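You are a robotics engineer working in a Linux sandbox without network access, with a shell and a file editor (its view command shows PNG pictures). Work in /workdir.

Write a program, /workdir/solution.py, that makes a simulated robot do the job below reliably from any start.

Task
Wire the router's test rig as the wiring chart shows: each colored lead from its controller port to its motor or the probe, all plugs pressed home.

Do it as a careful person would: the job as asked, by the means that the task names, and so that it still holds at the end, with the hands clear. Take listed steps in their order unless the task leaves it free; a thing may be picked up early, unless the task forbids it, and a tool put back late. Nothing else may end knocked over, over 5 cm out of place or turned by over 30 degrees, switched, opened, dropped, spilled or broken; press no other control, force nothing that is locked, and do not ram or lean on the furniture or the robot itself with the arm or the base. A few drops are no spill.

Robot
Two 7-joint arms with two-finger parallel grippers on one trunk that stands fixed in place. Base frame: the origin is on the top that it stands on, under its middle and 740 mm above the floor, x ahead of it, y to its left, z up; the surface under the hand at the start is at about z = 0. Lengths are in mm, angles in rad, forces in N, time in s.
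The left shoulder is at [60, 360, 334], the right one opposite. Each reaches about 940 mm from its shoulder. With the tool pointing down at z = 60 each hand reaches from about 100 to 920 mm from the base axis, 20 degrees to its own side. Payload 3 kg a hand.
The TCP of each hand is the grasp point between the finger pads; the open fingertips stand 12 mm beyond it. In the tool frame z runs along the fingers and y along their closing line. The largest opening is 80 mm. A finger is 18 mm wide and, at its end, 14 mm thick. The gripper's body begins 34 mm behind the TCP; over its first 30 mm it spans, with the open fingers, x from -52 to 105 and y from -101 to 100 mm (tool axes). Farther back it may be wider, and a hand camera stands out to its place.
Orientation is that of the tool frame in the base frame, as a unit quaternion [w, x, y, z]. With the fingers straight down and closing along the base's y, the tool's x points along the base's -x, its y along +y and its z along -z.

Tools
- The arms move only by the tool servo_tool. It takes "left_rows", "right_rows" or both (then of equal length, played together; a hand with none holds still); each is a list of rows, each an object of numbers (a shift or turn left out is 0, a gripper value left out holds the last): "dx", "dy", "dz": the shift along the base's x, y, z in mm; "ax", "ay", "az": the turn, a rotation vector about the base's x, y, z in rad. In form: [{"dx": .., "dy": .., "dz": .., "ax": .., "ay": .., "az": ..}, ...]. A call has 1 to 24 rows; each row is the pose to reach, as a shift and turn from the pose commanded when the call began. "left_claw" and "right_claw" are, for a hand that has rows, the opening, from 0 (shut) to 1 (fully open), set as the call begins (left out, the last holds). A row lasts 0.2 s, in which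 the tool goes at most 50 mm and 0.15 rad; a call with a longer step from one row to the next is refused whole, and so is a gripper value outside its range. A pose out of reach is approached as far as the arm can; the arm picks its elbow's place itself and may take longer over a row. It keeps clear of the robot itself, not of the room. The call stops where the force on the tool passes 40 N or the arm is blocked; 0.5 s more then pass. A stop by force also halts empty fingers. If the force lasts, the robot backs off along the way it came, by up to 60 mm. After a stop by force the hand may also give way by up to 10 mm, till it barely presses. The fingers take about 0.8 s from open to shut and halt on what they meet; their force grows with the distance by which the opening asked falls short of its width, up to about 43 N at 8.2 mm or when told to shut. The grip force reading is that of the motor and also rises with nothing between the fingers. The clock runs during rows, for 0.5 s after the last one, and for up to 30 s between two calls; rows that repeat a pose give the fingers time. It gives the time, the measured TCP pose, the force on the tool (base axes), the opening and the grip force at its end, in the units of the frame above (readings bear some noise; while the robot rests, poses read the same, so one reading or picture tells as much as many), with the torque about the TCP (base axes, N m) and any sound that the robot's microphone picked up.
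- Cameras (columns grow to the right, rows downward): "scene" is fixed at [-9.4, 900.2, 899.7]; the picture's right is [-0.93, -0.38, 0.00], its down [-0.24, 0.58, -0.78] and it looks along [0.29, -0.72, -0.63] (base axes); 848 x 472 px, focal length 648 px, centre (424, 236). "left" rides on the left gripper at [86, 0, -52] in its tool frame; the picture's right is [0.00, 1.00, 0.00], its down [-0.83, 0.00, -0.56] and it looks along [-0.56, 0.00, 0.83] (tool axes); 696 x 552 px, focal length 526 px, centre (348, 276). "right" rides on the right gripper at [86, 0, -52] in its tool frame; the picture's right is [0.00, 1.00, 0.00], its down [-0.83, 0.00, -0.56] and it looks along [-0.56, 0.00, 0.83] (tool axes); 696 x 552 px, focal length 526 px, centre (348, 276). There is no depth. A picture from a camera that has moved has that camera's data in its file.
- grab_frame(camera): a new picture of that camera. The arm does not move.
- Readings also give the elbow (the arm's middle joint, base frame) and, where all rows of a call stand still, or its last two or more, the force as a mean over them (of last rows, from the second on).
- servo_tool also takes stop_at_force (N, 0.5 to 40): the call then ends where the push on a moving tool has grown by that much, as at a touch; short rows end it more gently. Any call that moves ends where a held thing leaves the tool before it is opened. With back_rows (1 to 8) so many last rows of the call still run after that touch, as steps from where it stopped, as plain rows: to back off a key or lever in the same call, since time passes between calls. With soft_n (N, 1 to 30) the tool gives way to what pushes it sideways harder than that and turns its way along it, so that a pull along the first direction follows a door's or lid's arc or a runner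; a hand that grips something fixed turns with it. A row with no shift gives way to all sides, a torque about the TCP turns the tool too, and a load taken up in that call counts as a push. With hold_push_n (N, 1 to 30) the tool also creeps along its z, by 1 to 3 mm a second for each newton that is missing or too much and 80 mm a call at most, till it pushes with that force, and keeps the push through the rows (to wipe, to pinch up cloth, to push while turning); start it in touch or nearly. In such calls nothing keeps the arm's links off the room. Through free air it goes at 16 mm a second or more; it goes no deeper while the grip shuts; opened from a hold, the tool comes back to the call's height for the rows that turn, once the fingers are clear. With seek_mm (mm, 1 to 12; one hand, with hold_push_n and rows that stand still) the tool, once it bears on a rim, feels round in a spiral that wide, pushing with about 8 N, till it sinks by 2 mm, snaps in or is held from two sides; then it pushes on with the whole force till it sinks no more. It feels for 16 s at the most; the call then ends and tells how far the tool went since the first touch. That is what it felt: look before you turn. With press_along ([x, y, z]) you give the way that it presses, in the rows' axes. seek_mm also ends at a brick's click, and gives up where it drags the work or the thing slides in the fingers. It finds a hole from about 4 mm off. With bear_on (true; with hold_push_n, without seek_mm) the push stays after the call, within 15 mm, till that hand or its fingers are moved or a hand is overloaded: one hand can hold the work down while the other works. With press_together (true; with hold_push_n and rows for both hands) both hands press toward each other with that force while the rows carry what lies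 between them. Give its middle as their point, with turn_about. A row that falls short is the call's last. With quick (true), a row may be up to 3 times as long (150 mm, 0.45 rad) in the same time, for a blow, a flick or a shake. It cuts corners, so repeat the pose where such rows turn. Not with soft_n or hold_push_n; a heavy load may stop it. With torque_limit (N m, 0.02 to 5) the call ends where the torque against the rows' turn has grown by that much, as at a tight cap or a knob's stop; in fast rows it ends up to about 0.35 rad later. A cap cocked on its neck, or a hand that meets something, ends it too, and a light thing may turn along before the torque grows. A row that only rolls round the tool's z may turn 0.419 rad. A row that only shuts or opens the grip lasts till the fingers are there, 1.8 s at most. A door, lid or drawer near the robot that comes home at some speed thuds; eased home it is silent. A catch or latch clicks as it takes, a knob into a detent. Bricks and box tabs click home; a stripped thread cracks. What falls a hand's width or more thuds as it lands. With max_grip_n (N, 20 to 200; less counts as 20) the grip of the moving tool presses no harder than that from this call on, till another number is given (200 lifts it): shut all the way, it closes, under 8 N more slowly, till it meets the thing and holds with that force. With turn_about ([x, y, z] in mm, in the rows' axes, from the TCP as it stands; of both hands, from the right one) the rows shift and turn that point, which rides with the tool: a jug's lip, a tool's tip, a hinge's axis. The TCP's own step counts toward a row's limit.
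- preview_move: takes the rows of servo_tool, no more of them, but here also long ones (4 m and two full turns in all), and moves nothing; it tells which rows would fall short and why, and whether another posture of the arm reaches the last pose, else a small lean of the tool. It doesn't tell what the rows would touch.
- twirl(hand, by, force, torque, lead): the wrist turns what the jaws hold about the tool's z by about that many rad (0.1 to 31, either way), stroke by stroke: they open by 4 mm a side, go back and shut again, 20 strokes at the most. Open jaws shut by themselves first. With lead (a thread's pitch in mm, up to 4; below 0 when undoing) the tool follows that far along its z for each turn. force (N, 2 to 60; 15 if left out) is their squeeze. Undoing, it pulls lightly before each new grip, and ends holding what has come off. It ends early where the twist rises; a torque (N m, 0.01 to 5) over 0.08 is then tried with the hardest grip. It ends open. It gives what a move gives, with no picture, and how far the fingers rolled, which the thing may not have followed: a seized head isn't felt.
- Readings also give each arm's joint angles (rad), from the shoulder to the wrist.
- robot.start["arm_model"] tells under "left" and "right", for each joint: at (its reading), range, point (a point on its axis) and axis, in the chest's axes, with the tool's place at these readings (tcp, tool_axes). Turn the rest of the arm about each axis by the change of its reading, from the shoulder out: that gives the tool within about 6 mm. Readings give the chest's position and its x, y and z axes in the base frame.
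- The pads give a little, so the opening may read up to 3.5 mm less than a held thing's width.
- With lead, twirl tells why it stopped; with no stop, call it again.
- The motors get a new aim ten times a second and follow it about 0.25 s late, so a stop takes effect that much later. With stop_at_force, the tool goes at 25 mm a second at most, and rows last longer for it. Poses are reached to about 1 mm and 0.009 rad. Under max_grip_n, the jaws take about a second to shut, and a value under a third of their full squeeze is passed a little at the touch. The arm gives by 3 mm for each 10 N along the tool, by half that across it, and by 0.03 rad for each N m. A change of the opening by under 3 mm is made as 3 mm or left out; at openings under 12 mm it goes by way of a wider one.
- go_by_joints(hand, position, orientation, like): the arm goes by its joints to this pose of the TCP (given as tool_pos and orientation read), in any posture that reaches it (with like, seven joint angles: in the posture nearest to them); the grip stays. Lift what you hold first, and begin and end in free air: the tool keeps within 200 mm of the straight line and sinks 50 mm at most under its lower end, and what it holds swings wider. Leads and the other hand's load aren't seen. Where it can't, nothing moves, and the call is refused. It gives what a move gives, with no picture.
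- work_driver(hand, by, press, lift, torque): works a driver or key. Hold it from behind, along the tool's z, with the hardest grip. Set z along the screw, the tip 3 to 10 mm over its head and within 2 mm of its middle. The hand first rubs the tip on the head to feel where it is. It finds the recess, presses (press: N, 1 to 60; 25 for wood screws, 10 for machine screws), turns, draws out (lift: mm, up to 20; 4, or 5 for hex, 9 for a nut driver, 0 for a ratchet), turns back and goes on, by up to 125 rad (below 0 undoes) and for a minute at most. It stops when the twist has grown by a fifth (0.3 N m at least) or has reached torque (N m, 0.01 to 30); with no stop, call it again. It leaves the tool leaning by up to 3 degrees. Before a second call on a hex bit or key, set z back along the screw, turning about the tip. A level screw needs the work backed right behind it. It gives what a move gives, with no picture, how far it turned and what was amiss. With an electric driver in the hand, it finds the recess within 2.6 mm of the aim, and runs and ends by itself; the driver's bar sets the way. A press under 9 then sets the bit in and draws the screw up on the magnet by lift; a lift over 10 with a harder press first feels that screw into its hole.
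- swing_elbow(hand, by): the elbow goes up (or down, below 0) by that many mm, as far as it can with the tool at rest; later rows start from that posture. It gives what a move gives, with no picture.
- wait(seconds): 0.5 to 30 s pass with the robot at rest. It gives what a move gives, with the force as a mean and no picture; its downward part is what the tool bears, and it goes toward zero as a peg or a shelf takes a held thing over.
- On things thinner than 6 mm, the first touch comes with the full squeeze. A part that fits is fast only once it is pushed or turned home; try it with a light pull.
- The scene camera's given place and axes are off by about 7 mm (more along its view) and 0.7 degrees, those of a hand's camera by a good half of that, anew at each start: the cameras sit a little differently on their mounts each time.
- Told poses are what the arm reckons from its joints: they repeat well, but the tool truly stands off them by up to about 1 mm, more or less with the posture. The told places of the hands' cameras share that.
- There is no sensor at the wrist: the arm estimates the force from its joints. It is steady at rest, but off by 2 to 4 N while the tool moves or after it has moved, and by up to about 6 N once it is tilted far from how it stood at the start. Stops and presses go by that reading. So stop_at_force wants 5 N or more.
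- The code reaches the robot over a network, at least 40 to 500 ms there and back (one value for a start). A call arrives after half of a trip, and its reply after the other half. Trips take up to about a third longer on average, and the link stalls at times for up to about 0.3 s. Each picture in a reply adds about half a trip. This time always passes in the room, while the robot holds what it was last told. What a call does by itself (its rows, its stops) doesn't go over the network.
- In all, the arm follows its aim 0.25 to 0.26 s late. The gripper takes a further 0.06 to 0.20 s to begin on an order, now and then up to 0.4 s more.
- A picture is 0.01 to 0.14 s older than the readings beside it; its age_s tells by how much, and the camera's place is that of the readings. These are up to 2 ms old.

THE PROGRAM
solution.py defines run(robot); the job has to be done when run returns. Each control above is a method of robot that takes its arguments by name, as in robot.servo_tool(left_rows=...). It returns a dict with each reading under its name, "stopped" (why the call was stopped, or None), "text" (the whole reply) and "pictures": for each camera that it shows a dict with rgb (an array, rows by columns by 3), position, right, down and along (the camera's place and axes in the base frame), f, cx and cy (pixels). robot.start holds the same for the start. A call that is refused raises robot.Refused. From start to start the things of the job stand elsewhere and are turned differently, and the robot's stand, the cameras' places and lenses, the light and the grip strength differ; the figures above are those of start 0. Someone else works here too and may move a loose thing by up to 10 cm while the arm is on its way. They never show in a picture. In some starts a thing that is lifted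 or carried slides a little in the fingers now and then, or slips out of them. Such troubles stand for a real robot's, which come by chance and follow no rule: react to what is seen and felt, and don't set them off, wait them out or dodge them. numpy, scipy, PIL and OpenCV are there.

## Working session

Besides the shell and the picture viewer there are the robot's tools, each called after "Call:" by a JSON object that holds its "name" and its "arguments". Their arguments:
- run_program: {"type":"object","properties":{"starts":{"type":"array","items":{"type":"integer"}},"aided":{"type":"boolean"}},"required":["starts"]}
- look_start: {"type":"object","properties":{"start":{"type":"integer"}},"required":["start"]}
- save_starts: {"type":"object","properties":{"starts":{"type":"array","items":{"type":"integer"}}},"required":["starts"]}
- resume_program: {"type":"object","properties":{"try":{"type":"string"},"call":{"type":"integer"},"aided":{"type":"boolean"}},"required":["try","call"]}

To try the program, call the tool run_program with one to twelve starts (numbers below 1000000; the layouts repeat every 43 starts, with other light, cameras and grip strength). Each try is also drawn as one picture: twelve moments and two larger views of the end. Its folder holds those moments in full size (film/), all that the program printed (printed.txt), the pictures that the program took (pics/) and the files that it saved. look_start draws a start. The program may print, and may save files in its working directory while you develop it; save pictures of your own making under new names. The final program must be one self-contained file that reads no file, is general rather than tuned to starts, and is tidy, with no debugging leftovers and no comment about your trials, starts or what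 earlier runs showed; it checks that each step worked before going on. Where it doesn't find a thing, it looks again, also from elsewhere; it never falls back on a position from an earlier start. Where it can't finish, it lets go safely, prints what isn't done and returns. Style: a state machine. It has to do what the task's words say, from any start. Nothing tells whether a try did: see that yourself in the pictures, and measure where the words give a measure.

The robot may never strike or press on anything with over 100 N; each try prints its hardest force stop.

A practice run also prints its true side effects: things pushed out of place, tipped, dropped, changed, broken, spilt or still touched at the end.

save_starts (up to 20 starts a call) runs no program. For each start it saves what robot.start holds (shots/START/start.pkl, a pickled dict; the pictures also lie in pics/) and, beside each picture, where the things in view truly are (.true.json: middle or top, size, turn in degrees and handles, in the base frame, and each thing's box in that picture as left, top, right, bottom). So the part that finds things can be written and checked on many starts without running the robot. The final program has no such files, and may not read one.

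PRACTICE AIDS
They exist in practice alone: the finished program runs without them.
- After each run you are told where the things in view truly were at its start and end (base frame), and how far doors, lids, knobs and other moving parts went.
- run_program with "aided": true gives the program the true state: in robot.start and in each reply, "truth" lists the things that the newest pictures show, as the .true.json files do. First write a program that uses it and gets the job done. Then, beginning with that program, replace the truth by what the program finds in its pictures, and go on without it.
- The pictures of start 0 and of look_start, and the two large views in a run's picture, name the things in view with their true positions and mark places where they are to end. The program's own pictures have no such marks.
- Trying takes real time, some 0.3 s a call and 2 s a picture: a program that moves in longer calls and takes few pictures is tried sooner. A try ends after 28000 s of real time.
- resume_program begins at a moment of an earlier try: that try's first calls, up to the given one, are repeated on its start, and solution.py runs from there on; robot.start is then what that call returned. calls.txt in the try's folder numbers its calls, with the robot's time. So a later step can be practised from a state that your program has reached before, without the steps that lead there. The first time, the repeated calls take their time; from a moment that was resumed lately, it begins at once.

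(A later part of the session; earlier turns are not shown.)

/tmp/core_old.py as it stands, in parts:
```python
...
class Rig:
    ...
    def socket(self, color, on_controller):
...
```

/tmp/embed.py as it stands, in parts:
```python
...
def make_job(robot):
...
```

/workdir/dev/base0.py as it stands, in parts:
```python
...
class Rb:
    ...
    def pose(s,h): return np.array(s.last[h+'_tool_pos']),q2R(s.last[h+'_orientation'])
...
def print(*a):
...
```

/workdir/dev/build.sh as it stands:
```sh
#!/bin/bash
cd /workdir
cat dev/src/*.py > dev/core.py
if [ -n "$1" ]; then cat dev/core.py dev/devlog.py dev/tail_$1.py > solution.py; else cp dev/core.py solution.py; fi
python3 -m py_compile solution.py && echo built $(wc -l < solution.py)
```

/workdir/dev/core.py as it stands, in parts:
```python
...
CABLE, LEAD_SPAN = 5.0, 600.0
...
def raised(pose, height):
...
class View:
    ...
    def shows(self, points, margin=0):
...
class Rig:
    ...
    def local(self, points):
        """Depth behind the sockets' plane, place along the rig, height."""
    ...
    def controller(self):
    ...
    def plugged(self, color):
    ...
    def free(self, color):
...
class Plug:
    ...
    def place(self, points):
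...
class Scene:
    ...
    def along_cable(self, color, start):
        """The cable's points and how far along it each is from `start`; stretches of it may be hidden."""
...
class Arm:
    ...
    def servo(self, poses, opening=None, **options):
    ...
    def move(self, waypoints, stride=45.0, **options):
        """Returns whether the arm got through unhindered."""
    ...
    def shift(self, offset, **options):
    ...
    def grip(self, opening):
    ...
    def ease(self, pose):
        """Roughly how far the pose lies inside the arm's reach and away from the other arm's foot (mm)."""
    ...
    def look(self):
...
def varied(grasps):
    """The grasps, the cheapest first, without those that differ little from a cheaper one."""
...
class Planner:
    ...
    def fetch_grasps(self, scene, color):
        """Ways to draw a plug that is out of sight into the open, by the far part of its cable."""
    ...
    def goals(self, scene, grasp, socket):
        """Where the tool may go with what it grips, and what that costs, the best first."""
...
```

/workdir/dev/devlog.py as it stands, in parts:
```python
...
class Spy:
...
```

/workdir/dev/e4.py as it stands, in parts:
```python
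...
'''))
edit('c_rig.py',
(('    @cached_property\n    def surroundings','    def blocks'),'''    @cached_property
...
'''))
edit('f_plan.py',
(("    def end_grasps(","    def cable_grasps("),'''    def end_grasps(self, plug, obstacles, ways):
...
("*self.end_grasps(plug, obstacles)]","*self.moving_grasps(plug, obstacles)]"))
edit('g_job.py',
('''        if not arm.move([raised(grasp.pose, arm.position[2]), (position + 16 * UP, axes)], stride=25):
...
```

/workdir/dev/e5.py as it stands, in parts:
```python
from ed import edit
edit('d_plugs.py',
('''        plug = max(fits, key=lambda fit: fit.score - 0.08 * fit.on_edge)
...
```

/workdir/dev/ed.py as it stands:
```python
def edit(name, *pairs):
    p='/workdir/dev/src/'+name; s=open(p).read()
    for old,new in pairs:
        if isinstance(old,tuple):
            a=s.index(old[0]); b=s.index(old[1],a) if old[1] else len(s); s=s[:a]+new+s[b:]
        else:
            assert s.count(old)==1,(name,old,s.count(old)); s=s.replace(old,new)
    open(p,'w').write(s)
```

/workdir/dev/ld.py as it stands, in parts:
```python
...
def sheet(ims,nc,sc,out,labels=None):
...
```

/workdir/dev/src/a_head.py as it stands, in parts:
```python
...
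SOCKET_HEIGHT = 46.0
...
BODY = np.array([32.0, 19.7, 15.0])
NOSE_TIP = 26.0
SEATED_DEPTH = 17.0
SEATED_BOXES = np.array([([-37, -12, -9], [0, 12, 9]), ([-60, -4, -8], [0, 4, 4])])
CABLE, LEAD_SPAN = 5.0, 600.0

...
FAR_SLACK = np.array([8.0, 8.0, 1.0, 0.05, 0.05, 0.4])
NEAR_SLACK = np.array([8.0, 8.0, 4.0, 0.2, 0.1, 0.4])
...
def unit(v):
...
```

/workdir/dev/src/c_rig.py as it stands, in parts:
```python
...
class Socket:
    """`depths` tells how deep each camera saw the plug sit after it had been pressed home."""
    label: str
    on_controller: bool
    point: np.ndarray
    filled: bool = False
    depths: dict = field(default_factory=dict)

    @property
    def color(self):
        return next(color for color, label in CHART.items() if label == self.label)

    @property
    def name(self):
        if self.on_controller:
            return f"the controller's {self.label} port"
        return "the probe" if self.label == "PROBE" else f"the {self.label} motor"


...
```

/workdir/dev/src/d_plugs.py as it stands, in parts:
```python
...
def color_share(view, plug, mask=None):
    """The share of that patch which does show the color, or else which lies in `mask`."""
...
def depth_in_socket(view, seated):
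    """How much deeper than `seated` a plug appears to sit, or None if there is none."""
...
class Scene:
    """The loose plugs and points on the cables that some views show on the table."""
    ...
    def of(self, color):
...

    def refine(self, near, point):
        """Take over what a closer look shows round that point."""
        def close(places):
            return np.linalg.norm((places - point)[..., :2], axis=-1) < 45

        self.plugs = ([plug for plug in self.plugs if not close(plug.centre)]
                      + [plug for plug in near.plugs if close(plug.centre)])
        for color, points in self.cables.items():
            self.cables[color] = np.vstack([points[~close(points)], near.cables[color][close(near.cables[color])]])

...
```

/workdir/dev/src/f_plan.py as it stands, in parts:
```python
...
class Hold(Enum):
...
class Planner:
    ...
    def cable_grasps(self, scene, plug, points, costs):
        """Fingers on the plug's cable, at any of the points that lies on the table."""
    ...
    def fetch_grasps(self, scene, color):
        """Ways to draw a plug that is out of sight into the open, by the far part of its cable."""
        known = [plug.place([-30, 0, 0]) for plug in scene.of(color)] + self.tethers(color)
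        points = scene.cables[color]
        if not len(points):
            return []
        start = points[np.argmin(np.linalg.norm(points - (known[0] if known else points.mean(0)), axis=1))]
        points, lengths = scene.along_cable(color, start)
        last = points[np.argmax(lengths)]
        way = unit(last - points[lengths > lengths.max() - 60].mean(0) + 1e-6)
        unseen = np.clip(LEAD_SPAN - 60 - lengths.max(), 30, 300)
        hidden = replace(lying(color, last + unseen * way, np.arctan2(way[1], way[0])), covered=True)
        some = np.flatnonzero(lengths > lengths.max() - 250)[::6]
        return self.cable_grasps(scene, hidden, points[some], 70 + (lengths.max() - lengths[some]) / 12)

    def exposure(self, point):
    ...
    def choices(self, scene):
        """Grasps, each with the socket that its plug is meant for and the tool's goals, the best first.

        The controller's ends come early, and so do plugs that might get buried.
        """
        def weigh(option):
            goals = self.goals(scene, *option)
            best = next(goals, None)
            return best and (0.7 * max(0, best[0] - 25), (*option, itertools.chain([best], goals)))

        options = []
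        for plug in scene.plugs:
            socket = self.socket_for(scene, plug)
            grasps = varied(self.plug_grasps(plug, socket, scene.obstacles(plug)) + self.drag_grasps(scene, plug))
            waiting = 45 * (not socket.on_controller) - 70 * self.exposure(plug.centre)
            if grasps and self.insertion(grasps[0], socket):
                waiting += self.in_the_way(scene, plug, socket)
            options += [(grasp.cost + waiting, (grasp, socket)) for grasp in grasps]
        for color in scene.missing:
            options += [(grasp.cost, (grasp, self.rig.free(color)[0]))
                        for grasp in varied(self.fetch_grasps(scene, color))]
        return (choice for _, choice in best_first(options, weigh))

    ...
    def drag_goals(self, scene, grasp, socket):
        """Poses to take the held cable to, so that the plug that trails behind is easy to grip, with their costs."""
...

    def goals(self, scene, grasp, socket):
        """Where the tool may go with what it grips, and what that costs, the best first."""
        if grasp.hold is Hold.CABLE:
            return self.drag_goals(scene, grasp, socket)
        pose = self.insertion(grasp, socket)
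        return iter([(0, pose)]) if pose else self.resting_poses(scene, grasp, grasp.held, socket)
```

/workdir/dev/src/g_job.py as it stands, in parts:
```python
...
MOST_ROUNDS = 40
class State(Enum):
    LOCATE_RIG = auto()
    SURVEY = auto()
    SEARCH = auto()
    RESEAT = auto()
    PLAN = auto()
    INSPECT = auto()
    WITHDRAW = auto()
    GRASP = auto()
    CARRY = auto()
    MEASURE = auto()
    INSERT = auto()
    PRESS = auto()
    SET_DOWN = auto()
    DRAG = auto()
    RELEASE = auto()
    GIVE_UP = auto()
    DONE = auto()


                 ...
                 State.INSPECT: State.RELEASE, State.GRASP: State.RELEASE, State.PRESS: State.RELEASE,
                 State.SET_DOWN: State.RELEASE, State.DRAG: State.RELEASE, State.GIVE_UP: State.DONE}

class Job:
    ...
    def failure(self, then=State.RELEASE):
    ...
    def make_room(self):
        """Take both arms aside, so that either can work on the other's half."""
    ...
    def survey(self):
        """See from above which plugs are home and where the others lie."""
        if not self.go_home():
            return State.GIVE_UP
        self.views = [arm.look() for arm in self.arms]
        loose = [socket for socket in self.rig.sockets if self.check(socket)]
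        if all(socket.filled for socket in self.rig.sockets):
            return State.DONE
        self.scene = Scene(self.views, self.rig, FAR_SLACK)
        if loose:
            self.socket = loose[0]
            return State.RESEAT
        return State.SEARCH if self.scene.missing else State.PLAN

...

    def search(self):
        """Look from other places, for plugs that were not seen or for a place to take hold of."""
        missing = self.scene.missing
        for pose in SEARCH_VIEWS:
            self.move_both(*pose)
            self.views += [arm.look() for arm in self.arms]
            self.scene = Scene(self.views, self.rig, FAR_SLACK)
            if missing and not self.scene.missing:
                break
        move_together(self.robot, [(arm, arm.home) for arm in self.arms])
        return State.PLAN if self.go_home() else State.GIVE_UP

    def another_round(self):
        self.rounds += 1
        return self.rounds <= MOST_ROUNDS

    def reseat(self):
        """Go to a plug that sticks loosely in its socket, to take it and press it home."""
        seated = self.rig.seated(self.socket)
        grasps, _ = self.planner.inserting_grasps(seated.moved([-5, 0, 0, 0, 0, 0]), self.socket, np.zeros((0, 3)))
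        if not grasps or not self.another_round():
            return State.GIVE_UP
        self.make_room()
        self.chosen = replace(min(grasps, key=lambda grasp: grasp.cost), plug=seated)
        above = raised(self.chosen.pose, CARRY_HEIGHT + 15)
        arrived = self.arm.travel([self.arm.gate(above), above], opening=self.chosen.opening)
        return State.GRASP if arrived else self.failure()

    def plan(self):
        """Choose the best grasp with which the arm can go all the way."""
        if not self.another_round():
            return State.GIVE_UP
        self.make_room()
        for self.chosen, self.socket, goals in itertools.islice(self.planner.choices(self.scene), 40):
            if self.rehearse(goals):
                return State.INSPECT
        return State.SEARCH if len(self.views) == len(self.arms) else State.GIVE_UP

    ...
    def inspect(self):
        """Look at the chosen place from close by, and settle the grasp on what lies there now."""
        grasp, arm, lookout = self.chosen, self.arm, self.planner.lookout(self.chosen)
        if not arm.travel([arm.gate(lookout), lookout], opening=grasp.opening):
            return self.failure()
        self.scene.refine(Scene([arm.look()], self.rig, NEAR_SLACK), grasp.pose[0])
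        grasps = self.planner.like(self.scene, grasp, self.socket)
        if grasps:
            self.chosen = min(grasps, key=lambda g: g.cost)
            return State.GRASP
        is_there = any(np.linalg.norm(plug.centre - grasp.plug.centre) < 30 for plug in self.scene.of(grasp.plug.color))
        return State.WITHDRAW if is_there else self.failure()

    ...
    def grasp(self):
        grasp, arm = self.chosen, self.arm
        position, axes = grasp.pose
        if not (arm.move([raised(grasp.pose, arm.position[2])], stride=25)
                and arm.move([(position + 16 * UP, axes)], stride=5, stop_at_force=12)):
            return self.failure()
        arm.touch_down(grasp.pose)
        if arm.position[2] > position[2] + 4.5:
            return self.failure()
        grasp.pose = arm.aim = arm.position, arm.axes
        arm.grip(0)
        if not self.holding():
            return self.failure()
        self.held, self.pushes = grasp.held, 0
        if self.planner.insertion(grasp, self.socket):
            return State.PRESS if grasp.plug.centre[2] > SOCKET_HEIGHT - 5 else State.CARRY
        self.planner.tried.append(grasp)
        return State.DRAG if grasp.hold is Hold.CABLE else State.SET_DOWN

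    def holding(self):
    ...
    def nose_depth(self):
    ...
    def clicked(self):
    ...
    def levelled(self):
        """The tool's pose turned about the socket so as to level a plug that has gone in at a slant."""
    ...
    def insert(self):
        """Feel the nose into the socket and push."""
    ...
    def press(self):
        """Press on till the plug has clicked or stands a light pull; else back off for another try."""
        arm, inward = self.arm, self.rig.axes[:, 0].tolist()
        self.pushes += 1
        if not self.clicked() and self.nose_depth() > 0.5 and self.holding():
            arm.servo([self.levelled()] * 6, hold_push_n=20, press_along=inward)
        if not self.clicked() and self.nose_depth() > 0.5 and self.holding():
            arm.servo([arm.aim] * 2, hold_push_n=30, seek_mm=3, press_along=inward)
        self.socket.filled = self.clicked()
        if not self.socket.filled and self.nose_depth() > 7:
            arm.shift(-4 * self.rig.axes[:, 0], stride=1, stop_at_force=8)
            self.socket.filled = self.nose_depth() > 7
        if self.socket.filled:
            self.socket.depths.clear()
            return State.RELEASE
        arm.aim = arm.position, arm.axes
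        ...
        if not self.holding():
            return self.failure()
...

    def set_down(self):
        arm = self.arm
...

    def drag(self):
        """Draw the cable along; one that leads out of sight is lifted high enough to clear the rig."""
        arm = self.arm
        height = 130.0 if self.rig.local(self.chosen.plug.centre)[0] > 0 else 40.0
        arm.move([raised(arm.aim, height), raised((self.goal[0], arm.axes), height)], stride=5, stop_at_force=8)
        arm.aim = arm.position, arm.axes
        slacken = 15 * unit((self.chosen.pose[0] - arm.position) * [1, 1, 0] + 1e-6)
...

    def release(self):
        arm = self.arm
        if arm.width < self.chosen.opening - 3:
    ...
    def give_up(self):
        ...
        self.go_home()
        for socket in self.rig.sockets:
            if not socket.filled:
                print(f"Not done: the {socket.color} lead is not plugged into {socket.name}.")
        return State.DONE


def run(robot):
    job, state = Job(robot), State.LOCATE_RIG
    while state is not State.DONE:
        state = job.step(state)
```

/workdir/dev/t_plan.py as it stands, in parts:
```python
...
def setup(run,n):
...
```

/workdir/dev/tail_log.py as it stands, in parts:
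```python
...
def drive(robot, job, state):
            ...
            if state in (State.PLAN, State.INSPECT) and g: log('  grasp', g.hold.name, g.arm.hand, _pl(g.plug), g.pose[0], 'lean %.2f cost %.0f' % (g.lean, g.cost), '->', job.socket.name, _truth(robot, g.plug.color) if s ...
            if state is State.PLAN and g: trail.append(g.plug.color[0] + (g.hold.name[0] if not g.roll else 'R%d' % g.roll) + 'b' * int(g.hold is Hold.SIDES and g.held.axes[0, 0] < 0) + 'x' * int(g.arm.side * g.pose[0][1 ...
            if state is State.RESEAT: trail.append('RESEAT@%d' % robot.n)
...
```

```bash
cd /workdir/dev; cp -r src src_026; cat > /tmp/e1.py <<'EOF'
import sys; sys.path.insert(0,'/workdir/dev')
from ed import edit
edit('c_rig.py',
('''    """`depths` tells how deep each camera saw the plug sit after it had been pressed home."""
''','''    """A socket is `filled` while a plug sticks in it, and `loose` if that plug may not be home.

    `depths` tells how deep each camera saw the plug sit after it had been pressed home.
    """
'''),
('''    filled: bool = False
    depths''','''    filled: bool = False
    loose: bool = False
    reseats: int = 0
    depths'''))
edit('g_job.py',
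(('        loose = [socket for socket in self.rig.sockets if self.check(socket)]','    def search(self):'),
'''        for socket in self.rig.sockets:
            if socket.filled:
                self.check(socket)
        self.scene = Scene(self.views, self.rig, FAR_SLACK)
        self.socket = next((s for s in self.rig.sockets if s.filled and s.loose and s.reseats < 3), None)
        if self.socket:
            return State.RESEAT
        if all(socket.filled for socket in self.rig.sockets):
            return State.GIVE_UP if any(socket.loose for socket in self.rig.sockets) else State.DONE
        return State.SEARCH if self.scene.missing else State.PLAN

    def check(self, socket):
        """See whether the socket's plug has come out, wholly or by a little."""
        seated = self.rig.seated(socket)
        views = {arm.hand: view for arm, view in zip(self.arms, self.views) if view.shows(seated.body, 4).all()}
        depths = {hand: depth for hand, view in views.items() if (depth := depth_in_socket(view, seated)) is not None}
        if depths:
            socket.loose |= min([socket.depths.setdefault(hand, depth) - depth for hand, depth in depths.items()]) > 2
        else:
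            socket.filled = max((color_share(view, seated) for view in views.values()), default=1.0) > 0.3

'''),
('''        if not grasps or not self.another_round():
            return State.GIVE_UP
        self.make_room()
''','''        self.socket.reseats += 1
        if not grasps:
            return State.SURVEY
        self.make_room()
'''),
(('    def another_round(self):','    def reseat(self):'),''),
('''        if not self.another_round():
            return State.GIVE_UP
''','''        self.rounds += 1
        if self.rounds > MOST_ROUNDS:
            return State.GIVE_UP
'''),
('''        arm.grip(0)
        if not self.holding():
''','''        arm.grip(0)
        self.socket.filled &= arm.width > 2 * CABLE
        if not self.holding():
'''),
('''            return State.PRESS if grasp.plug.centre[2] > SOCKET_HEIGHT - 5 else State.CARRY
''','''            return State.PRESS if self.socket.filled else State.CARRY
'''),
(('        arm, inward = self.arm, self.rig.axes[:, 0].tolist()\n        self.pushes += 1','    def set_down(self):'),
'''        arm, socket, inward = self.arm, self.socket, self.rig.axes[:, 0]
        self.pushes += 1
        if not self.clicked() and self.nose_depth() > 0.5 and self.holding():
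            arm.servo([self.levelled()] * 6, hold_push_n=20, press_along=inward.tolist())
        if not self.clicked() and 0.5 < self.nose_depth() < HOME_DEPTH and self.holding():
            arm.servo([arm.aim] * 2, hold_push_n=30, seek_mm=3, press_along=inward.tolist())
        socket.filled, socket.loose = self.clicked() or self.stands_pull(), False
        socket.depths.clear()
        if socket.filled:
            return State.RELEASE
        arm.aim = arm.position, arm.axes
        arm.shift(-(self.nose_depth() + 20) * inward, stride=8)
        if not self.holding():
            socket.filled = socket.loose = True
            return self.failure()
        return State.MEASURE if self.pushes < 2 else self.failure(State.SET_DOWN)

    def stands_pull(self):
        """Whether the plug is deep in and stays there under a light pull. If so, it is pushed home again."""
        arm, inward = self.arm, self.rig.axes[:, 0]
        if self.nose_depth() > HOME_DEPTH:
            arm.shift(-4 * inward, stride=1, stop_at_force=8)
        if self.nose_depth() <= HOME_DEPTH or not self.holding():
            return False
        arm.servo([arm.aim] * 4, hold_push_n=18, press_along=inward.tolist())
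        return True

'''),
('''            if not socket.filled:
                print(f"Not done: the {socket.color} lead is not plugged into {socket.name}.")
''','''            if not socket.filled:
                print(f"Not done: the {socket.color} lead is not plugged into {socket.name}.")
            elif socket.loose:
                print(f"Not done: the {socket.color} plug may not be home in {socket.name}.")
'''),
('''        self.scene.refine(Scene([arm.look()], self.rig, NEAR_SLACK), grasp.pose[0])
''','''        self.scene.refine(arm.look(), grasp.pose[0])
'''))
edit('a_head.py',('SEATED_DEPTH = 17.0\n','SEATED_DEPTH = 17.0\nHOME_DEPTH = NOSE_TIP - SEATED_DEPTH - 2\n'))
edit('d_plugs.py',
(('    def refine(self, near, point):','        self.plugs = ([plug for plug in self.plugs if not close'),
'''    def refine(self, view, point):
        """Take over what a closer view shows round that point. From its side, a plug on edge looks like a flat one."""
        def close(places):
            return np.linalg.norm((places - point)[..., :2], axis=-1) < 45

        near = Scene([view], self.rig, NEAR_SLACK)
        for plug in near.plugs:
            from_side = abs(unit((plug.centre - view.position)[:2]) @ plug.axes[:2, 0]) < 0.5
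            if from_side and plug.centre[2] > BODY[2] / 2 + 0.7:
                plug.on_edge |= any(old.on_edge and np.linalg.norm(old.centre - plug.centre) < 15
                                    for old in self.of(plug.color))
'''))
EOF
python3 /tmp/e1.py && ./build.sh log; tail -1 ../runs/026_start41/log.txt; python3 top.py 026_start41:0 026_start41:400; ls ../shots/41 ../shots/41/pics
```

```text
built 1685
TRAIL  ?r@42 gSbx+ ?r@80 bEx ?r@116 bSbx+ ?r@155 yS+ ?r@191 rSbx+ ?r@229 yE ?r@263 ySbx+ ?r@302 bEx ?r@338 bSbx+ ?r@376 gCx ?r@413 gS+ ?r@450 gS | t=762.3 real 1350
../shots/41:
pics
start.pkl

../shots/41/pics:
000_left.json
000_left.png
000_left.true.json
000_right.json
000_right.png
000_right.true.json
000_scene.json
000_scene.png
000_scene.true.json
```

View /workdir/dev/g.png

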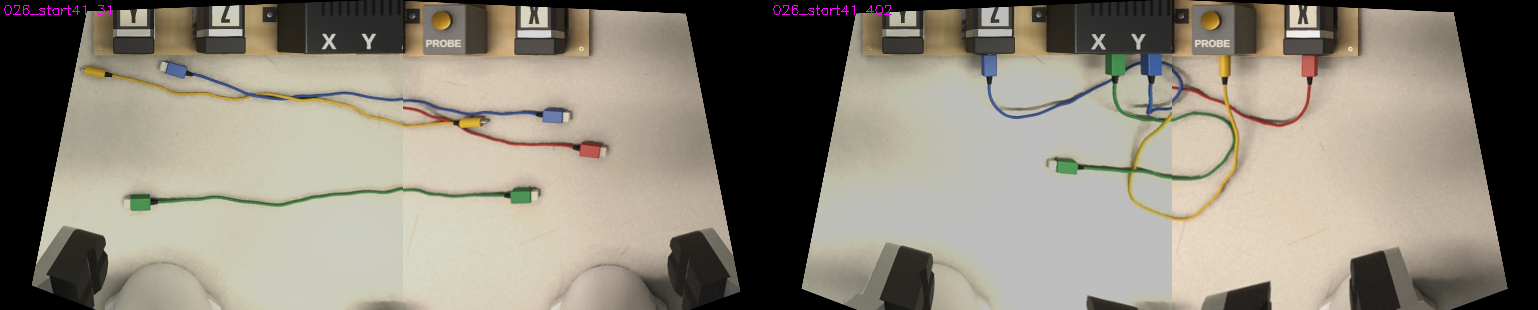

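View /workdir/shots/41/pics/000_scene.png

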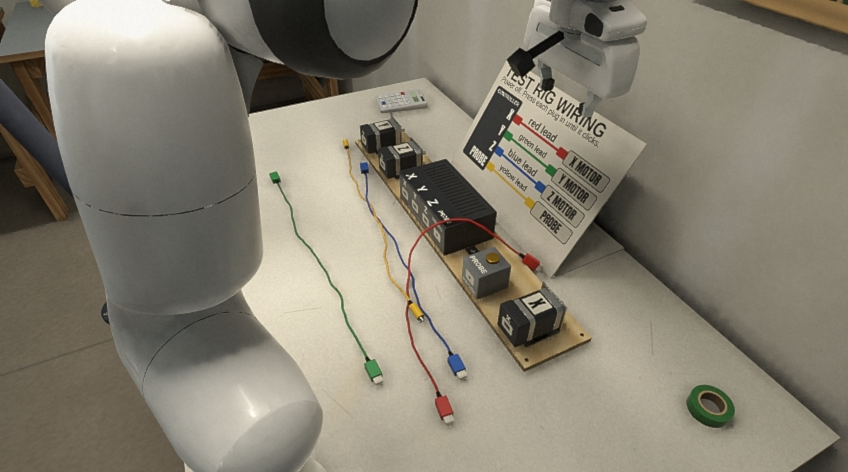

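```bash
cd /workdir/dev; cat > t41.py <<'EOF'
from t_plan import *
sc,P,V=setup('026_start41',0); print(len(V),sc.missing)
G=P.fetch_grasps(sc,'red'); print(len(G))
for g in varied(G):
    gl=next(P.goals(sc,g,P.rig.free('red')[0]),None)
    print(g.arm.hand,g.pose[0].round(),round(g.cost),g.plug.centre.round(),gl and (round(gl[0]),gl[1][0].round()))
import matplotlib; matplotlib.use('Agg'); import matplotlib.pyplot as plt
plt.figure(figsize=(12,6))
for c,p in sc.cables.items(): plt.plot(-p[:,1],p[:,0],'.',ms=2,color=c if c!='yellow' else 'orange')
plt.axis('equal'); plt.grid(); plt.savefig('g.png',dpi=80)
sheet([v.rgb for v in V],4,.55,'g2.png',[str(i) for i in range(len(V))])
EOF
python3 t41.py; python3 t_plan.py 12 026_start41:0
```

```text
8 ['red']
17
left [398. -83.  14.] 182 [549. 158.   8.] (222, array([ 284., -233.,   20.]))
right [398. -83.  14.] 184 [549. 158.   8.] (223, array([ 316., -293.,   20.]))
left [ 356. -123.   14.] 204 [549. 158.   8.] (222, array([ 252., -273.,   20.]))
right [ 356. -123.   14.] 204 [549. 158.   8.] (226, array([ 348., -423.,   20.]))
right [ 354. -126.   14.] 212 [549. 158.   8.] (288, array([ 284., -216.,   20.]))
026_start41 0 ['red'] 00000000
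   green [ 247. -222.]   Y ctl SIDES  back left [ 247. -219.] 10 -> [455.  95.] 0 2.1s
   green [ 247. -222.]   Y ctl ENDS   left [ 254. -222.] 37 -> [ 274. -222.] 19 5.9s
   yellow [ 363. -141.]   PROBE  SIDES   right [ 363. -138.] 15 -> [ 454. -140.] 0 5.9s
   blue [ 374. -272.]   Z ctl ENDS   left [ 369. -272.] 35 -> [ 346. -271.] 39 5.9s
   yellow [ 363. -141.]   PROBE  SIDES  back left [ 363. -138.] 19 -> [ 454. -140.] 0 5.9s
   blue [ 374. -272.]   Z ctl ENDS   right [ 381. -273.] 33 -> [ 358. -274.] 43 5.9s
   blue [ 374. -272.]   Z ctl ENDS   left [ 379. -273.] 37 -> [ 356. -273.] 39 5.9s
   green [ 247. -222.]   Y ctl ENDS   left [ 242. -222.] 48 -> [ 261. -223.] 22 6.9s
   green [ 247. -222.]   Y ctl ENDS   right [ 258. -221.] 54 -> [ 290. -221.] 22 9.8s
   yellow [ 363. -141.]   PROBE  ENDS   left [ 356. -142.] 34 -> [ 284. -112.] 21 12.0s
   yellow [ 363. -141.]   PROBE  ENDS   left [ 368. -140.] 34 -> [ 295. -118.] 21 13.3s
   green [ 247. -222.]   Y ctl CABLE  back left [ 246. -173.] 62 -> [ 220. -113.] 13 14.4sTraceback (most recent call last):
  File "/workdir/dev/t41.py", line 7, in <module>
    import matplotlib; matplotlib.use('Agg'); import matplotlib.pyplot as plt
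    ^^^^^^^^^^^^^^^^^
ModuleNotFoundError: No module named 'matplotlib'
```

```bash
cd /workdir/dev; cat > t41.py <<'EOF'
from t_plan import *
sc,P,V=setup('026_start41',0); print(len(V),sc.missing)
sheet([v.rgb for v in V],4,.62,'g.png',[str(i) for i in range(len(V))])
pts,l=sc.along_cable('red',[p for p in sc.of('red')][0].place([-30,0,0]))
for a in range(0,int(l.max()),25):
    m=(l>=a)&(l<a+25)
    if m.any(): print(a,m.sum(),pts[m].mean(0).round(),pts[m].std(0).round())
EOF
python3 t41.py
```

```text
8 ['red']
0 44 [ 324. -295.    2.] [3. 9. 0.]
25 40 [ 326. -266.    2.] [3. 7. 0.]
50 36 [ 326. -242.    2.] [3. 7. 0.]
75 35 [ 328. -216.    2.] [3. 7. 0.]
100 37 [ 332. -192.    2.] [3. 7. 0.]
125 39 [ 338. -168.    2.] [3. 7. 0.]
150 37 [ 346. -143.    2.] [4. 7. 0.]
175 27 [ 355. -124.    2.] [3. 5. 0.]
200 37 [369. -96.   2.] [3. 6. 0.]
225 70 [381. -78.   2.] [10.  7.  0.]
250 66 [398. -72.   2.] [16. 21.  0.]
275 68 [412. -67.   2.] [23. 41.  0.]
300 88 [422. -50.   2.] [29. 57.  0.]
325 71 [418.   3.   2.] [19. 43.  0.]
350 65 [433.  31.   2.] [14. 10.  0.]
375 63 [453.  42.   2.] [15. 16.  0.]
400 33 [463.  66.   2.] [7. 3. 0.]
```

View /workdir/dev/g.png

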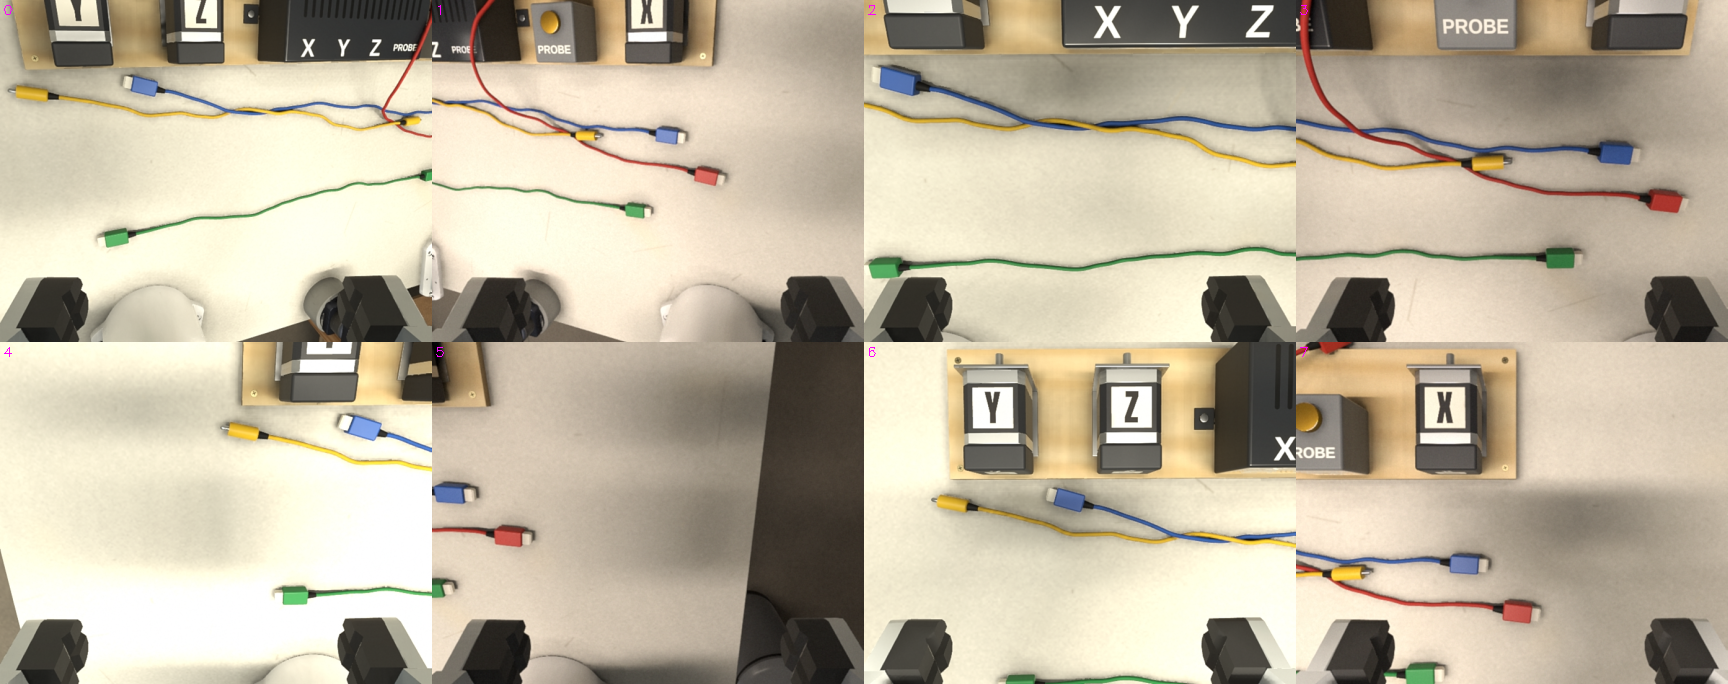

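```bash
cd /workdir/dev; cat exp.sh; ls *.py | tr '\n' ' '; grep -n "def make_job" -A25 *.py | head -50; python3 lg.py 026_start41 28 50 200 | head -30; sed -n 40,46p ../runs/026_start41/calls.txt
```

```text
#!/bin/bash
# exp.sh RUN body.py : solution.py = core + logging + rig of RUN + body (defines exp(robot, job))
cd /workdir; cat dev/src/*.py > dev/core.py
python3 - "$1" <<'P' > /tmp/embed.py
import pickle,sys,numpy as np
run=sys.argv[1]; r=pickle.load(open(f'/workdir/runs/{run}/rig.pkl','rb'))
s=pickle.load(open('/workdir/shots/0/start.pkl','rb'))
print('_RIG=',repr(pickle.dumps(r))); print('_MODEL=',repr(pickle.dumps(s['arm_model'])))
print('''
def make_job(robot):
    robot.start.setdefault('arm_model', _pk.loads(_MODEL))
    job = Job(robot); rig = Rig.__new__(Rig); rig.__dict__.update(_pk.loads(_RIG))
    rig.sockets = [Socket(*s) for s in rig.sockets]; job.rig = rig; job.planner = Planner(job.arms, rig)
    for a in job.arms: a.rig = rig
    return job
''')
P
cat dev/core.py dev/devlog.py dev/tail_log.py /tmp/embed.py dev/$2 > solution.py; python3 -m py_compile solution.py && echo built
ba0.py base0.py cam.py core.py devlog.py e1.py e2.py e3.py e4.py e5.py ed.py grid.py layouts.py ld.py lg.py mont.py seq.py t41.py t_col.py t_edge.py t_edge2.py t_edge3.py t_find.py t_hand.py t_held.py t_held2.py t_held3.py t_held4.py t_plan.py t_rigs.py t_seat.py t_seat2.py t_shape.py tail_collect.py tail_log.py top.py vis.py x1.py x2.py x3.py x4.py #29 t=34.1 l n=8 [429.8,299.6,330.2] F [-1.1,0.7,-1.0] w 79.9
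#29 t=34.1 r n=8 [429.6,-300.2,330.0] F [0.0,0.8,-0.6] w 79.9
#30 t=37.4 l n=12 [414.9,375.2,380.2] F [-1.3,-0.2,1.9] w 79.9
#30 t=37.4 r n=12 [414.7,-375.1,379.5] F [0.3,2.0,-1.4] w 79.9
cpu 4.5
rig {'left': array([ 0.24,-0.48,-0.29, 0.91, 4.19, 5.27]),'right': array([-2.69,-0.79,-0.5 ,-2.12, 0.79, 2.7 ])} [474.52   0.     0.  ] -0.0005063601152287751 [('X',False,[474.4,-265.5,45.9]),('PROBE'
SURVEY scene b(447,337 h74 s0.9) r(320,-331 h-97 s0.9) y(444,466 h79 s0.8) g(234,393 h91 s0.8) b(373,-272 h-92 s0.8) y(363,-140 h-84 s0.8) g(246,-221 h-86 s0.8) ['red'] filled 00000000
truth g(234,395,8 h91 t90) g(248,-221,8 h-89 t90) y(444,467,7 h78 t90) y(365,-140,8 h-87 t89) r(620,-134,19 h-94 t63) r(321,-331,8 h-97 t90) b(447,338,8 h74 t90) b(376,-272,8 h-94 t90)
SEARCH #33 t=42.0 l n=6 [399.9,169.2,259.4] F [-1.7,-1.1,2.1] w 79.9
#33 t=42.0 r n=6 [399.7,-169.6,259.5] F [-1.0,-1.6,-0.2] w 79.9
#36 t=48.8 l n=8 [409.8,500.3,299.7] F [-0.9,0.2,0.9] w 79.9
#36 t=48.8 r n=8 [410.2,-499.5,299.9] F [-0.2,0.6,-2.2] w 79.9
#39 t=55.9 l n=5 [401.7,328.7,283.1] F [-1.8,0.4,-0.9] w 79.9   {'left hand out of reach,approached as far as the arm can': "row 5 (row 5: the arm would meet the robot's body; short by 29.0 mm and 0.0
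#39 t=55.9 r n=5 [401.7,-327.5,282.9] F [-0.8,-1.7,-0.3] w 79.9   {'left hand out of reach,approached as far as the arm can': "row 5 (row 5: the arm would meet the robot's body; short by 29.0 mm and 0
#42 t=63.9 l n=4 [414.6,374.1,379.9] F [-0.5,-0.4,0.2] w 79.9
#42 t=63.9 r n=4 [414.6,-374.5,380.3] F [0.3,0.8,-3.1] w 79.9
cpu 13.7
scene b(447,337 h74 s1.0) r(319,-333 h-98 s0.9) g(234,394 h87 s0.9) g(246,-222 h-86 s0.9) y(444,466 h79 s0.8) b(373,-272 h-94 s0.8) y(363,-140 h-84 s0.8) ['red'] filled 00000000
truth g(234,395,8 h91 t90) g(248,-221,8 h-89 t90) y(444,467,7 h78 t90) y(365,-140,8 h-87 t89) r(620,-134,19 h-94 t63) r(321,-331,8 h-97 t90) b(447,338,8 h74 t90) b(376,-272,8 h-94 t90)
PLAN #43 t=66.0 l n=6 [399.9,620.2,400.0] F [-2.0,-0.7,-0.8] w 79.9
#43 t=66.0 r n=6 [399.7,-620.0,399.8] F [0.4,-0.5,-0.3] w 79.9
grasp SIDES left g(246.9,-222.1,7.5 h-86 p-0.00 r0.00 s0.91) [ 246.72 -219.14   16.  ] lean -0.20 cost 10 -> the controller's Y port
INSPECT #47 t=74.2 l n=20 [381.7,-139.2,208.9] F [0.2,0.1,-0.1] w 31.4
#48 t=76.7 l n=9 [246.7,-219.0,84.2] F [-0.9,-0.1,1.3] w 31.4
grasp SIDES left g(248.0,-222.8,7.5 h-89 p-0.00 r0.00 s0.96) [ 247.98 -219.84   16.  ] lean -0.20 cost 10 -> the controller's Y port g(234,395,8 h91 t90) g(248,-221,8 h-89 t90)
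GRASP #50 t=78.9 l n=2 [247.5,-219.5,84.3] F [-1.0,0.3,0.5] w 31.4
40 56.1 s grab_frame
41 56.5 s grab_frame
42 63.9 s servo_tool
43 66.0 s servo_tool
44 68.3 s preview_move
45 68.6 s preview_move
46 68.8 s preview_move
```

```bash
cd /workdir/dev; cat > /tmp/e2.py <<'EOF'
import sys; sys.path.insert(0,'/workdir/dev')
from ed import edit
edit('f_plan.py',
('''        some = np.flatnonzero(lengths > lengths.max() - 250)[::6]
        return self.cable_grasps(scene, hidden, points[some], 70 + (lengths.max() - lengths[some]) / 12)
''','''        if self.needs_hauling(hidden):
            some = np.flatnonzero((lengths > 15) & (lengths < 160))[::6]
            return self.cable_grasps(scene, hidden, points[some], 55 + lengths[some] / 12)
        some = np.flatnonzero(lengths > lengths.max() - 250)[::6]
        return self.cable_grasps(scene, hidden, points[some], 70 + (lengths.max() - lengths[some]) / 12)

    def needs_hauling(self, plug):
        """Whether this is an unseen plug behind the rig, whose lead is free to be lifted as a whole."""
        return plug.score == 0 and self.rig.local(plug.centre)[0] > 0 and not self.rig.plugged(plug.color)
'''),
('''        """Ways to draw a plug that is out of sight into the open, by the far part of its cable."""''',
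 '''        """Ways to bring a plug that is out of sight into the open, by its cable."""'''),
('''            options += [(grasp.cost, (grasp, self.rig.free(color)[0]))
''','''            options += [(grasp.cost - 130 * self.needs_hauling(grasp.plug), (grasp, self.rig.free(color)[0]))
'''),
('''    def goals(self, scene, grasp, socket):
        """Where the tool may go with what it grips, and what that costs, the best first."""
        if grasp.hold is Hold.CABLE:
            return self.drag_goals(scene, grasp, socket)
''','''    def hauling_goals(self, grasp):
        """Poses from which the held lead hangs free, over the place where its far end is to lie, with their costs."""
        (_, y, _), axes = grasp.pose
        way = np.sign(self.rig.controller[1] - y)
        for span in range(480, 200, -20):
            pose = np.array([self.rig.origin[0] - 140, y + way * span, LEAD_SPAN + 20]), axes
            if grasp.arm.ease(pose) > 20:
                yield (480 - span) / 5, pose

    def goals(self, scene, grasp, socket):
        """Where the tool may go with what it grips, and what that costs, the best first."""
        if self.needs_hauling(grasp.plug):
            return self.hauling_goals(grasp)
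        if grasp.hold is Hold.CABLE:
            return self.drag_goals(scene, grasp, socket)
'''))
edit('g_job.py',
('    DRAG = auto()\n','    DRAG = auto()\n    HAUL = auto()\n'),
('State.DRAG: State.RELEASE, State.GIVE_UP','State.DRAG: State.RELEASE, State.HAUL: State.RELEASE,\n                 State.GIVE_UP'),
('''        return State.DRAG if grasp.hold is Hold.CABLE else State.SET_DOWN
''','''        if grasp.hold is not Hold.CABLE:
            return State.SET_DOWN
        return State.HAUL if self.planner.needs_hauling(grasp.plug) else State.DRAG
'''),
('''        """Draw the cable along; one that leads out of sight is lifted high enough to clear the rig."""
        arm = self.arm
        height = 130.0 if self.rig.local(self.chosen.plug.centre)[0] > 0 else 40.0
        arm.move([raised(arm.aim, height), raised((self.goal[0], arm.axes), height)], stride=5, stop_at_force=8)
''','''        """Draw the cable along, just above the table, and slacken it at the end."""
        arm = self.arm
        arm.move([raised(arm.aim, 40), raised((self.goal[0], arm.axes), 40)], stride=5, stop_at_force=8)
'''),
('''    def release(self):
''','''    def haul(self):
        """Lift the lead till its far plug hangs free, and lay it out in front of the rig on the way back."""
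        arm = self.arm
        start, axes = self.chosen.pose
        arm.move([raised(arm.aim, 150), (self.goal[0], axes)], stride=5, stop_at_force=12)
        arm.aim = arm.position, arm.axes
        arm.move([raised((start, axes), 70)], stride=15)
        arm.move([raised((start, axes), 20)], stride=5, stop_at_force=8)
        return State.RELEASE

    def release(self):
'''))
EOF
python3 /tmp/e2.py && ./build.sh log; python3 t_plan.py 4 026_start41:0
cat > x5.py <<'EOF'
def run(robot):
    global MOST_ROUNDS
    MOST_ROUNDS = 1
    robot = Spy(robot); job = make_job(robot)
    drive(robot, job, State.SURVEY)
EOF
./exp.sh 026_start41 x5.py
```

```text
built 1716
026_start41 0 ['red'] 00000000
   red [549. 158.] cov  X  CABLE   left [ 325. -288.] 62 -> [335. 192.] 0 1.8s
   red [549. 158.] cov  X  CABLE   left [ 326. -235.] 66 -> [335. 245.] 0 1.8s
   red [549. 158.] cov  X  CABLE   left [ 334. -185.] 70 -> [335. 295.] 0 1.8s
   red [549. 158.] cov  X  CABLE  back right [ 328. -217.] 83 -> [335. 123.] 28 1.8s
built
```

Call:
{"name": "resume_program", "arguments": {"try": "026_start41", "call": 30, "aided": true}}

```text
start 41: the program ran to its end; ended at 156 s after 49 calls; force stops 0; side effects: none; picture: runs/027_start41/film.png
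truly, at the start (base frame, mm): green lead middle [241.0, 87.0, 3.0]; green plug middle [234.0, 395.0, 8.0], turned 1.0 degrees; green plug middle [248.0, -221.0, 8.0], turned -179.0 degrees; yellow lead middle [395.0, 164.0, 4.0]; yellow plug middle [444.0, 467.0, 7.0], turned -12.0 degrees; yellow plug middle [365.0, -140.0, 8.0], turned -177.0 degrees; red lead middle [427.0, -110.0, 37.0]; red plug middle [620.0, -134.0, 19.0], turned 176.0 degrees; red plug middle [321.0, -331.0, 8.0], turned 173.0 degrees; blue lead middle [400.0, 35.0, 4.0]; blue plug middle [447.0, 338.0, 8.0], turned -16.0 degrees; blue plug middle [376.0, -272.0, 8.0], turned 176.0 degrees; wiring chart middle [732.0, 33.0, 133.0], turned -89.0 degrees
truly, at the end (base frame, mm): green lead middle [241.0, 87.0, 3.0]; green plug middle [234.0, 395.0, 8.0], turned 1.0 degrees; green plug middle [248.0, -221.0, 8.0], turned -179.0 degrees; yellow lead middle [441.0, 170.0, 34.0]; yellow plug middle [515.0, -88.0, 40.0], turned -50.0 degrees; red lead middle [259.0, -63.0, 7.0]; red plug middle [370.0, 172.0, 8.0], turned 120.0 degrees; red plug middle [326.0, -334.0, 8.0], turned 6.0 degrees; blue lead middle [401.0, 36.0, 4.0]; blue plug middle [449.0, 340.0, 8.0], turned -11.0 degrees; blue plug middle [376.0, -272.0, 8.0], turned 176.0 degrees
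Traceback (most recent call last):
  File "solution.py", line 1706, in drive
    if state in (State.PLAN, State.INSPECT) and g: log('  grasp', g.hold.name, g.arm.hand, _pl(g.plug), g.pose[0], 'lean %.2f cost %.0f' % (g.lean, g.cost), '->', job.socket.name, _truth(robot, g.plug.color) if state is State.INSPECT else '')
                                                                                                                                                                   ^^^^^^^^^^^^^^^
AttributeError: 'NoneType' object has no attribute 'name'

 ?r@12 rCx ?@49 | t=155.8 real 257
```

View /workdir/runs/027_start41/film.png

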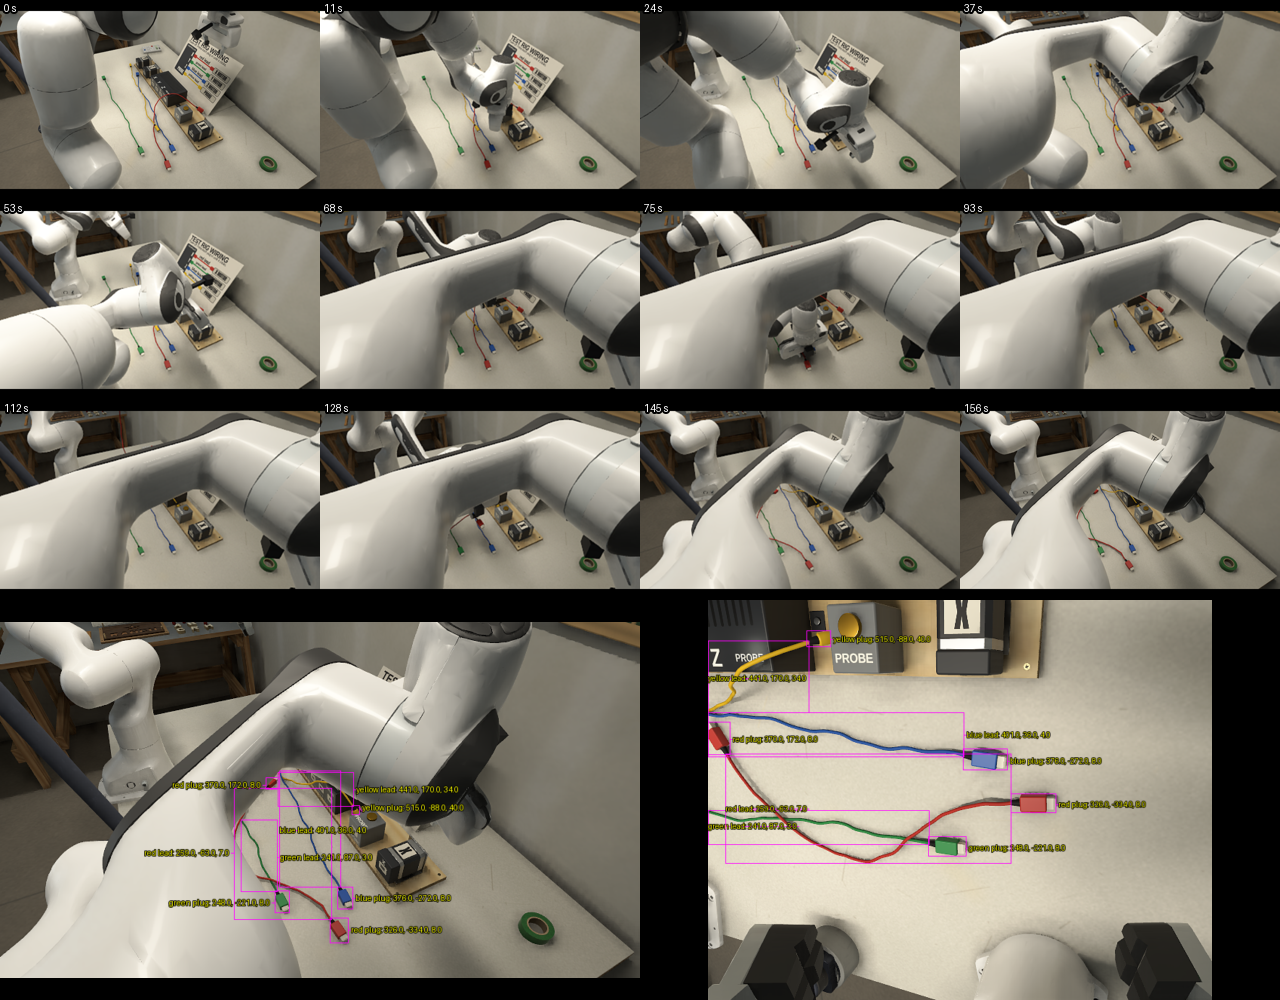

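```bash
cd /workdir/dev; python3 lg.py 027_start41 18 40 200
```

```text
#18 t=70.4 l n=6 [325.9,-286.8,85.1] F [-2.0,0.5,2.1] w 22.1
grasp CABLE left r(547.8,163.6,7.5 h50 p-0.00 r0.00 s0.00 cov) [ 327.5 -285.    13.5] lean 0.00 cost 61 -> the X motor r(620,-134,19 h-94 t63) r(321,-331,8 h-97 t90)
GRASP #20 t=72.3 l n=1 [328.3,-285.1,84.9] F [-2.5,0.2,2.7] w 22.1
#21 t=75.5 l n=12 [327.5,-285.5,29.5] F [0.3,1.3,3.3] w 22.1 {'stop_at_force': 12}
#22 t=77.4 l n=6 [327.5,-284.7,13.2] F [-0.1,0.2,2.4] w 22.1 {'stop_at_force': 6}
#23 t=78.8 l n=1 [327.5,-284.6,13.2] F [-0.1,0.2,2.4] w 3.6
HAUL #24 t=83.6 l n=20 [327.5,-284.2,110.8] F [0.0,1.3,1.4] w 3.6 {'stop_at_force': 12}
#25 t=88.3 l n=20 [328.5,-242.3,192.0] F [-0.2,-1.2,0.6] w 3.6 {'stop_at_force': 12}
#26 t=93.1 l n=20 [328.9,-171.0,261.8] F [0.2,1.1,-0.3] w 3.6 {'stop_at_force': 12}
#27 t=97.9 l n=20 [330.0,-100.3,331.5] F [-0.2,0.7,0.3] w 3.6 {'stop_at_force': 12}
#28 t=102.6 l n=20 [331.7,-29.8,400.9] F [-0.9,0.4,-0.1] w 3.6 {'stop_at_force': 12}
#29 t=107.4 l n=20 [332.0,41.2,470.9] F [-0.2,1.1,0.3] w 3.6 {'stop_at_force': 12}
#30 t=112.1 l n=20 [333.5,112.2,540.2] F [-1.1,0.3,1.0] w 3.6 {'stop_at_force': 12}
#31 t=116.9 l n=20 [333.8,183.0,609.5] F [-2.3,-0.9,-1.1] w 3.6 {'stop_at_force': 12}
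#32 t=118.3 l n=3 [333.9,193.0,619.9] F [-2.0,0.5,0.6] w 3.6 {'stop_at_force': 12}
#33 t=123.0 l n=20 [332.3,-1.9,395.7] F [-1.5,0.9,0.0] w 3.6
#34 t=127.8 l n=20 [329.0,-196.7,170.8] F [-1.3,-1.0,2.2] w 3.6
#35 t=130.4 l n=9 [327.8,-284.2,69.9] F [-0.8,1.3,0.6] w 3.6
#36 t=133.1 l n=10 [328.4,-284.8,20.3] F [-0.3,0.8,0.5] w 3.6 {'stop_at_force': 8}
RELEASE #37 t=134.3 l n=1 [328.3,-284.7,20.3] F [-0.4,0.8,0.4] w 22.6
SURVEY #38 t=135.7 l n=3 [327.6,-284.3,79.6] F [-0.5,0.8,-0.3] w 22.6
#40 t=140.7 l n=20 [409.6,301.7,358.6] F [-1.2,0.8,-0.9] w 22.6
```

```bash
cd /workdir/dev; sed -i "s/if state in (State.PLAN, State.INSPECT) and g: log/if state in (State.PLAN, State.INSPECT) and g and new is not State.GIVE_UP and new is not State.SEARCH: log/; s/if state is State.PLAN and g: trail/if new is State.INSPECT: trail/; s/(g.hold.name\[0\] if not g.roll else 'R%d' % g.roll)/('HAUL' if job.planner.needs_hauling(g.plug) else g.hold.name[0] if not g.roll else 'R%d' % g.roll)/" devlog.py; ./build.sh log
```

```text
built 1716
```

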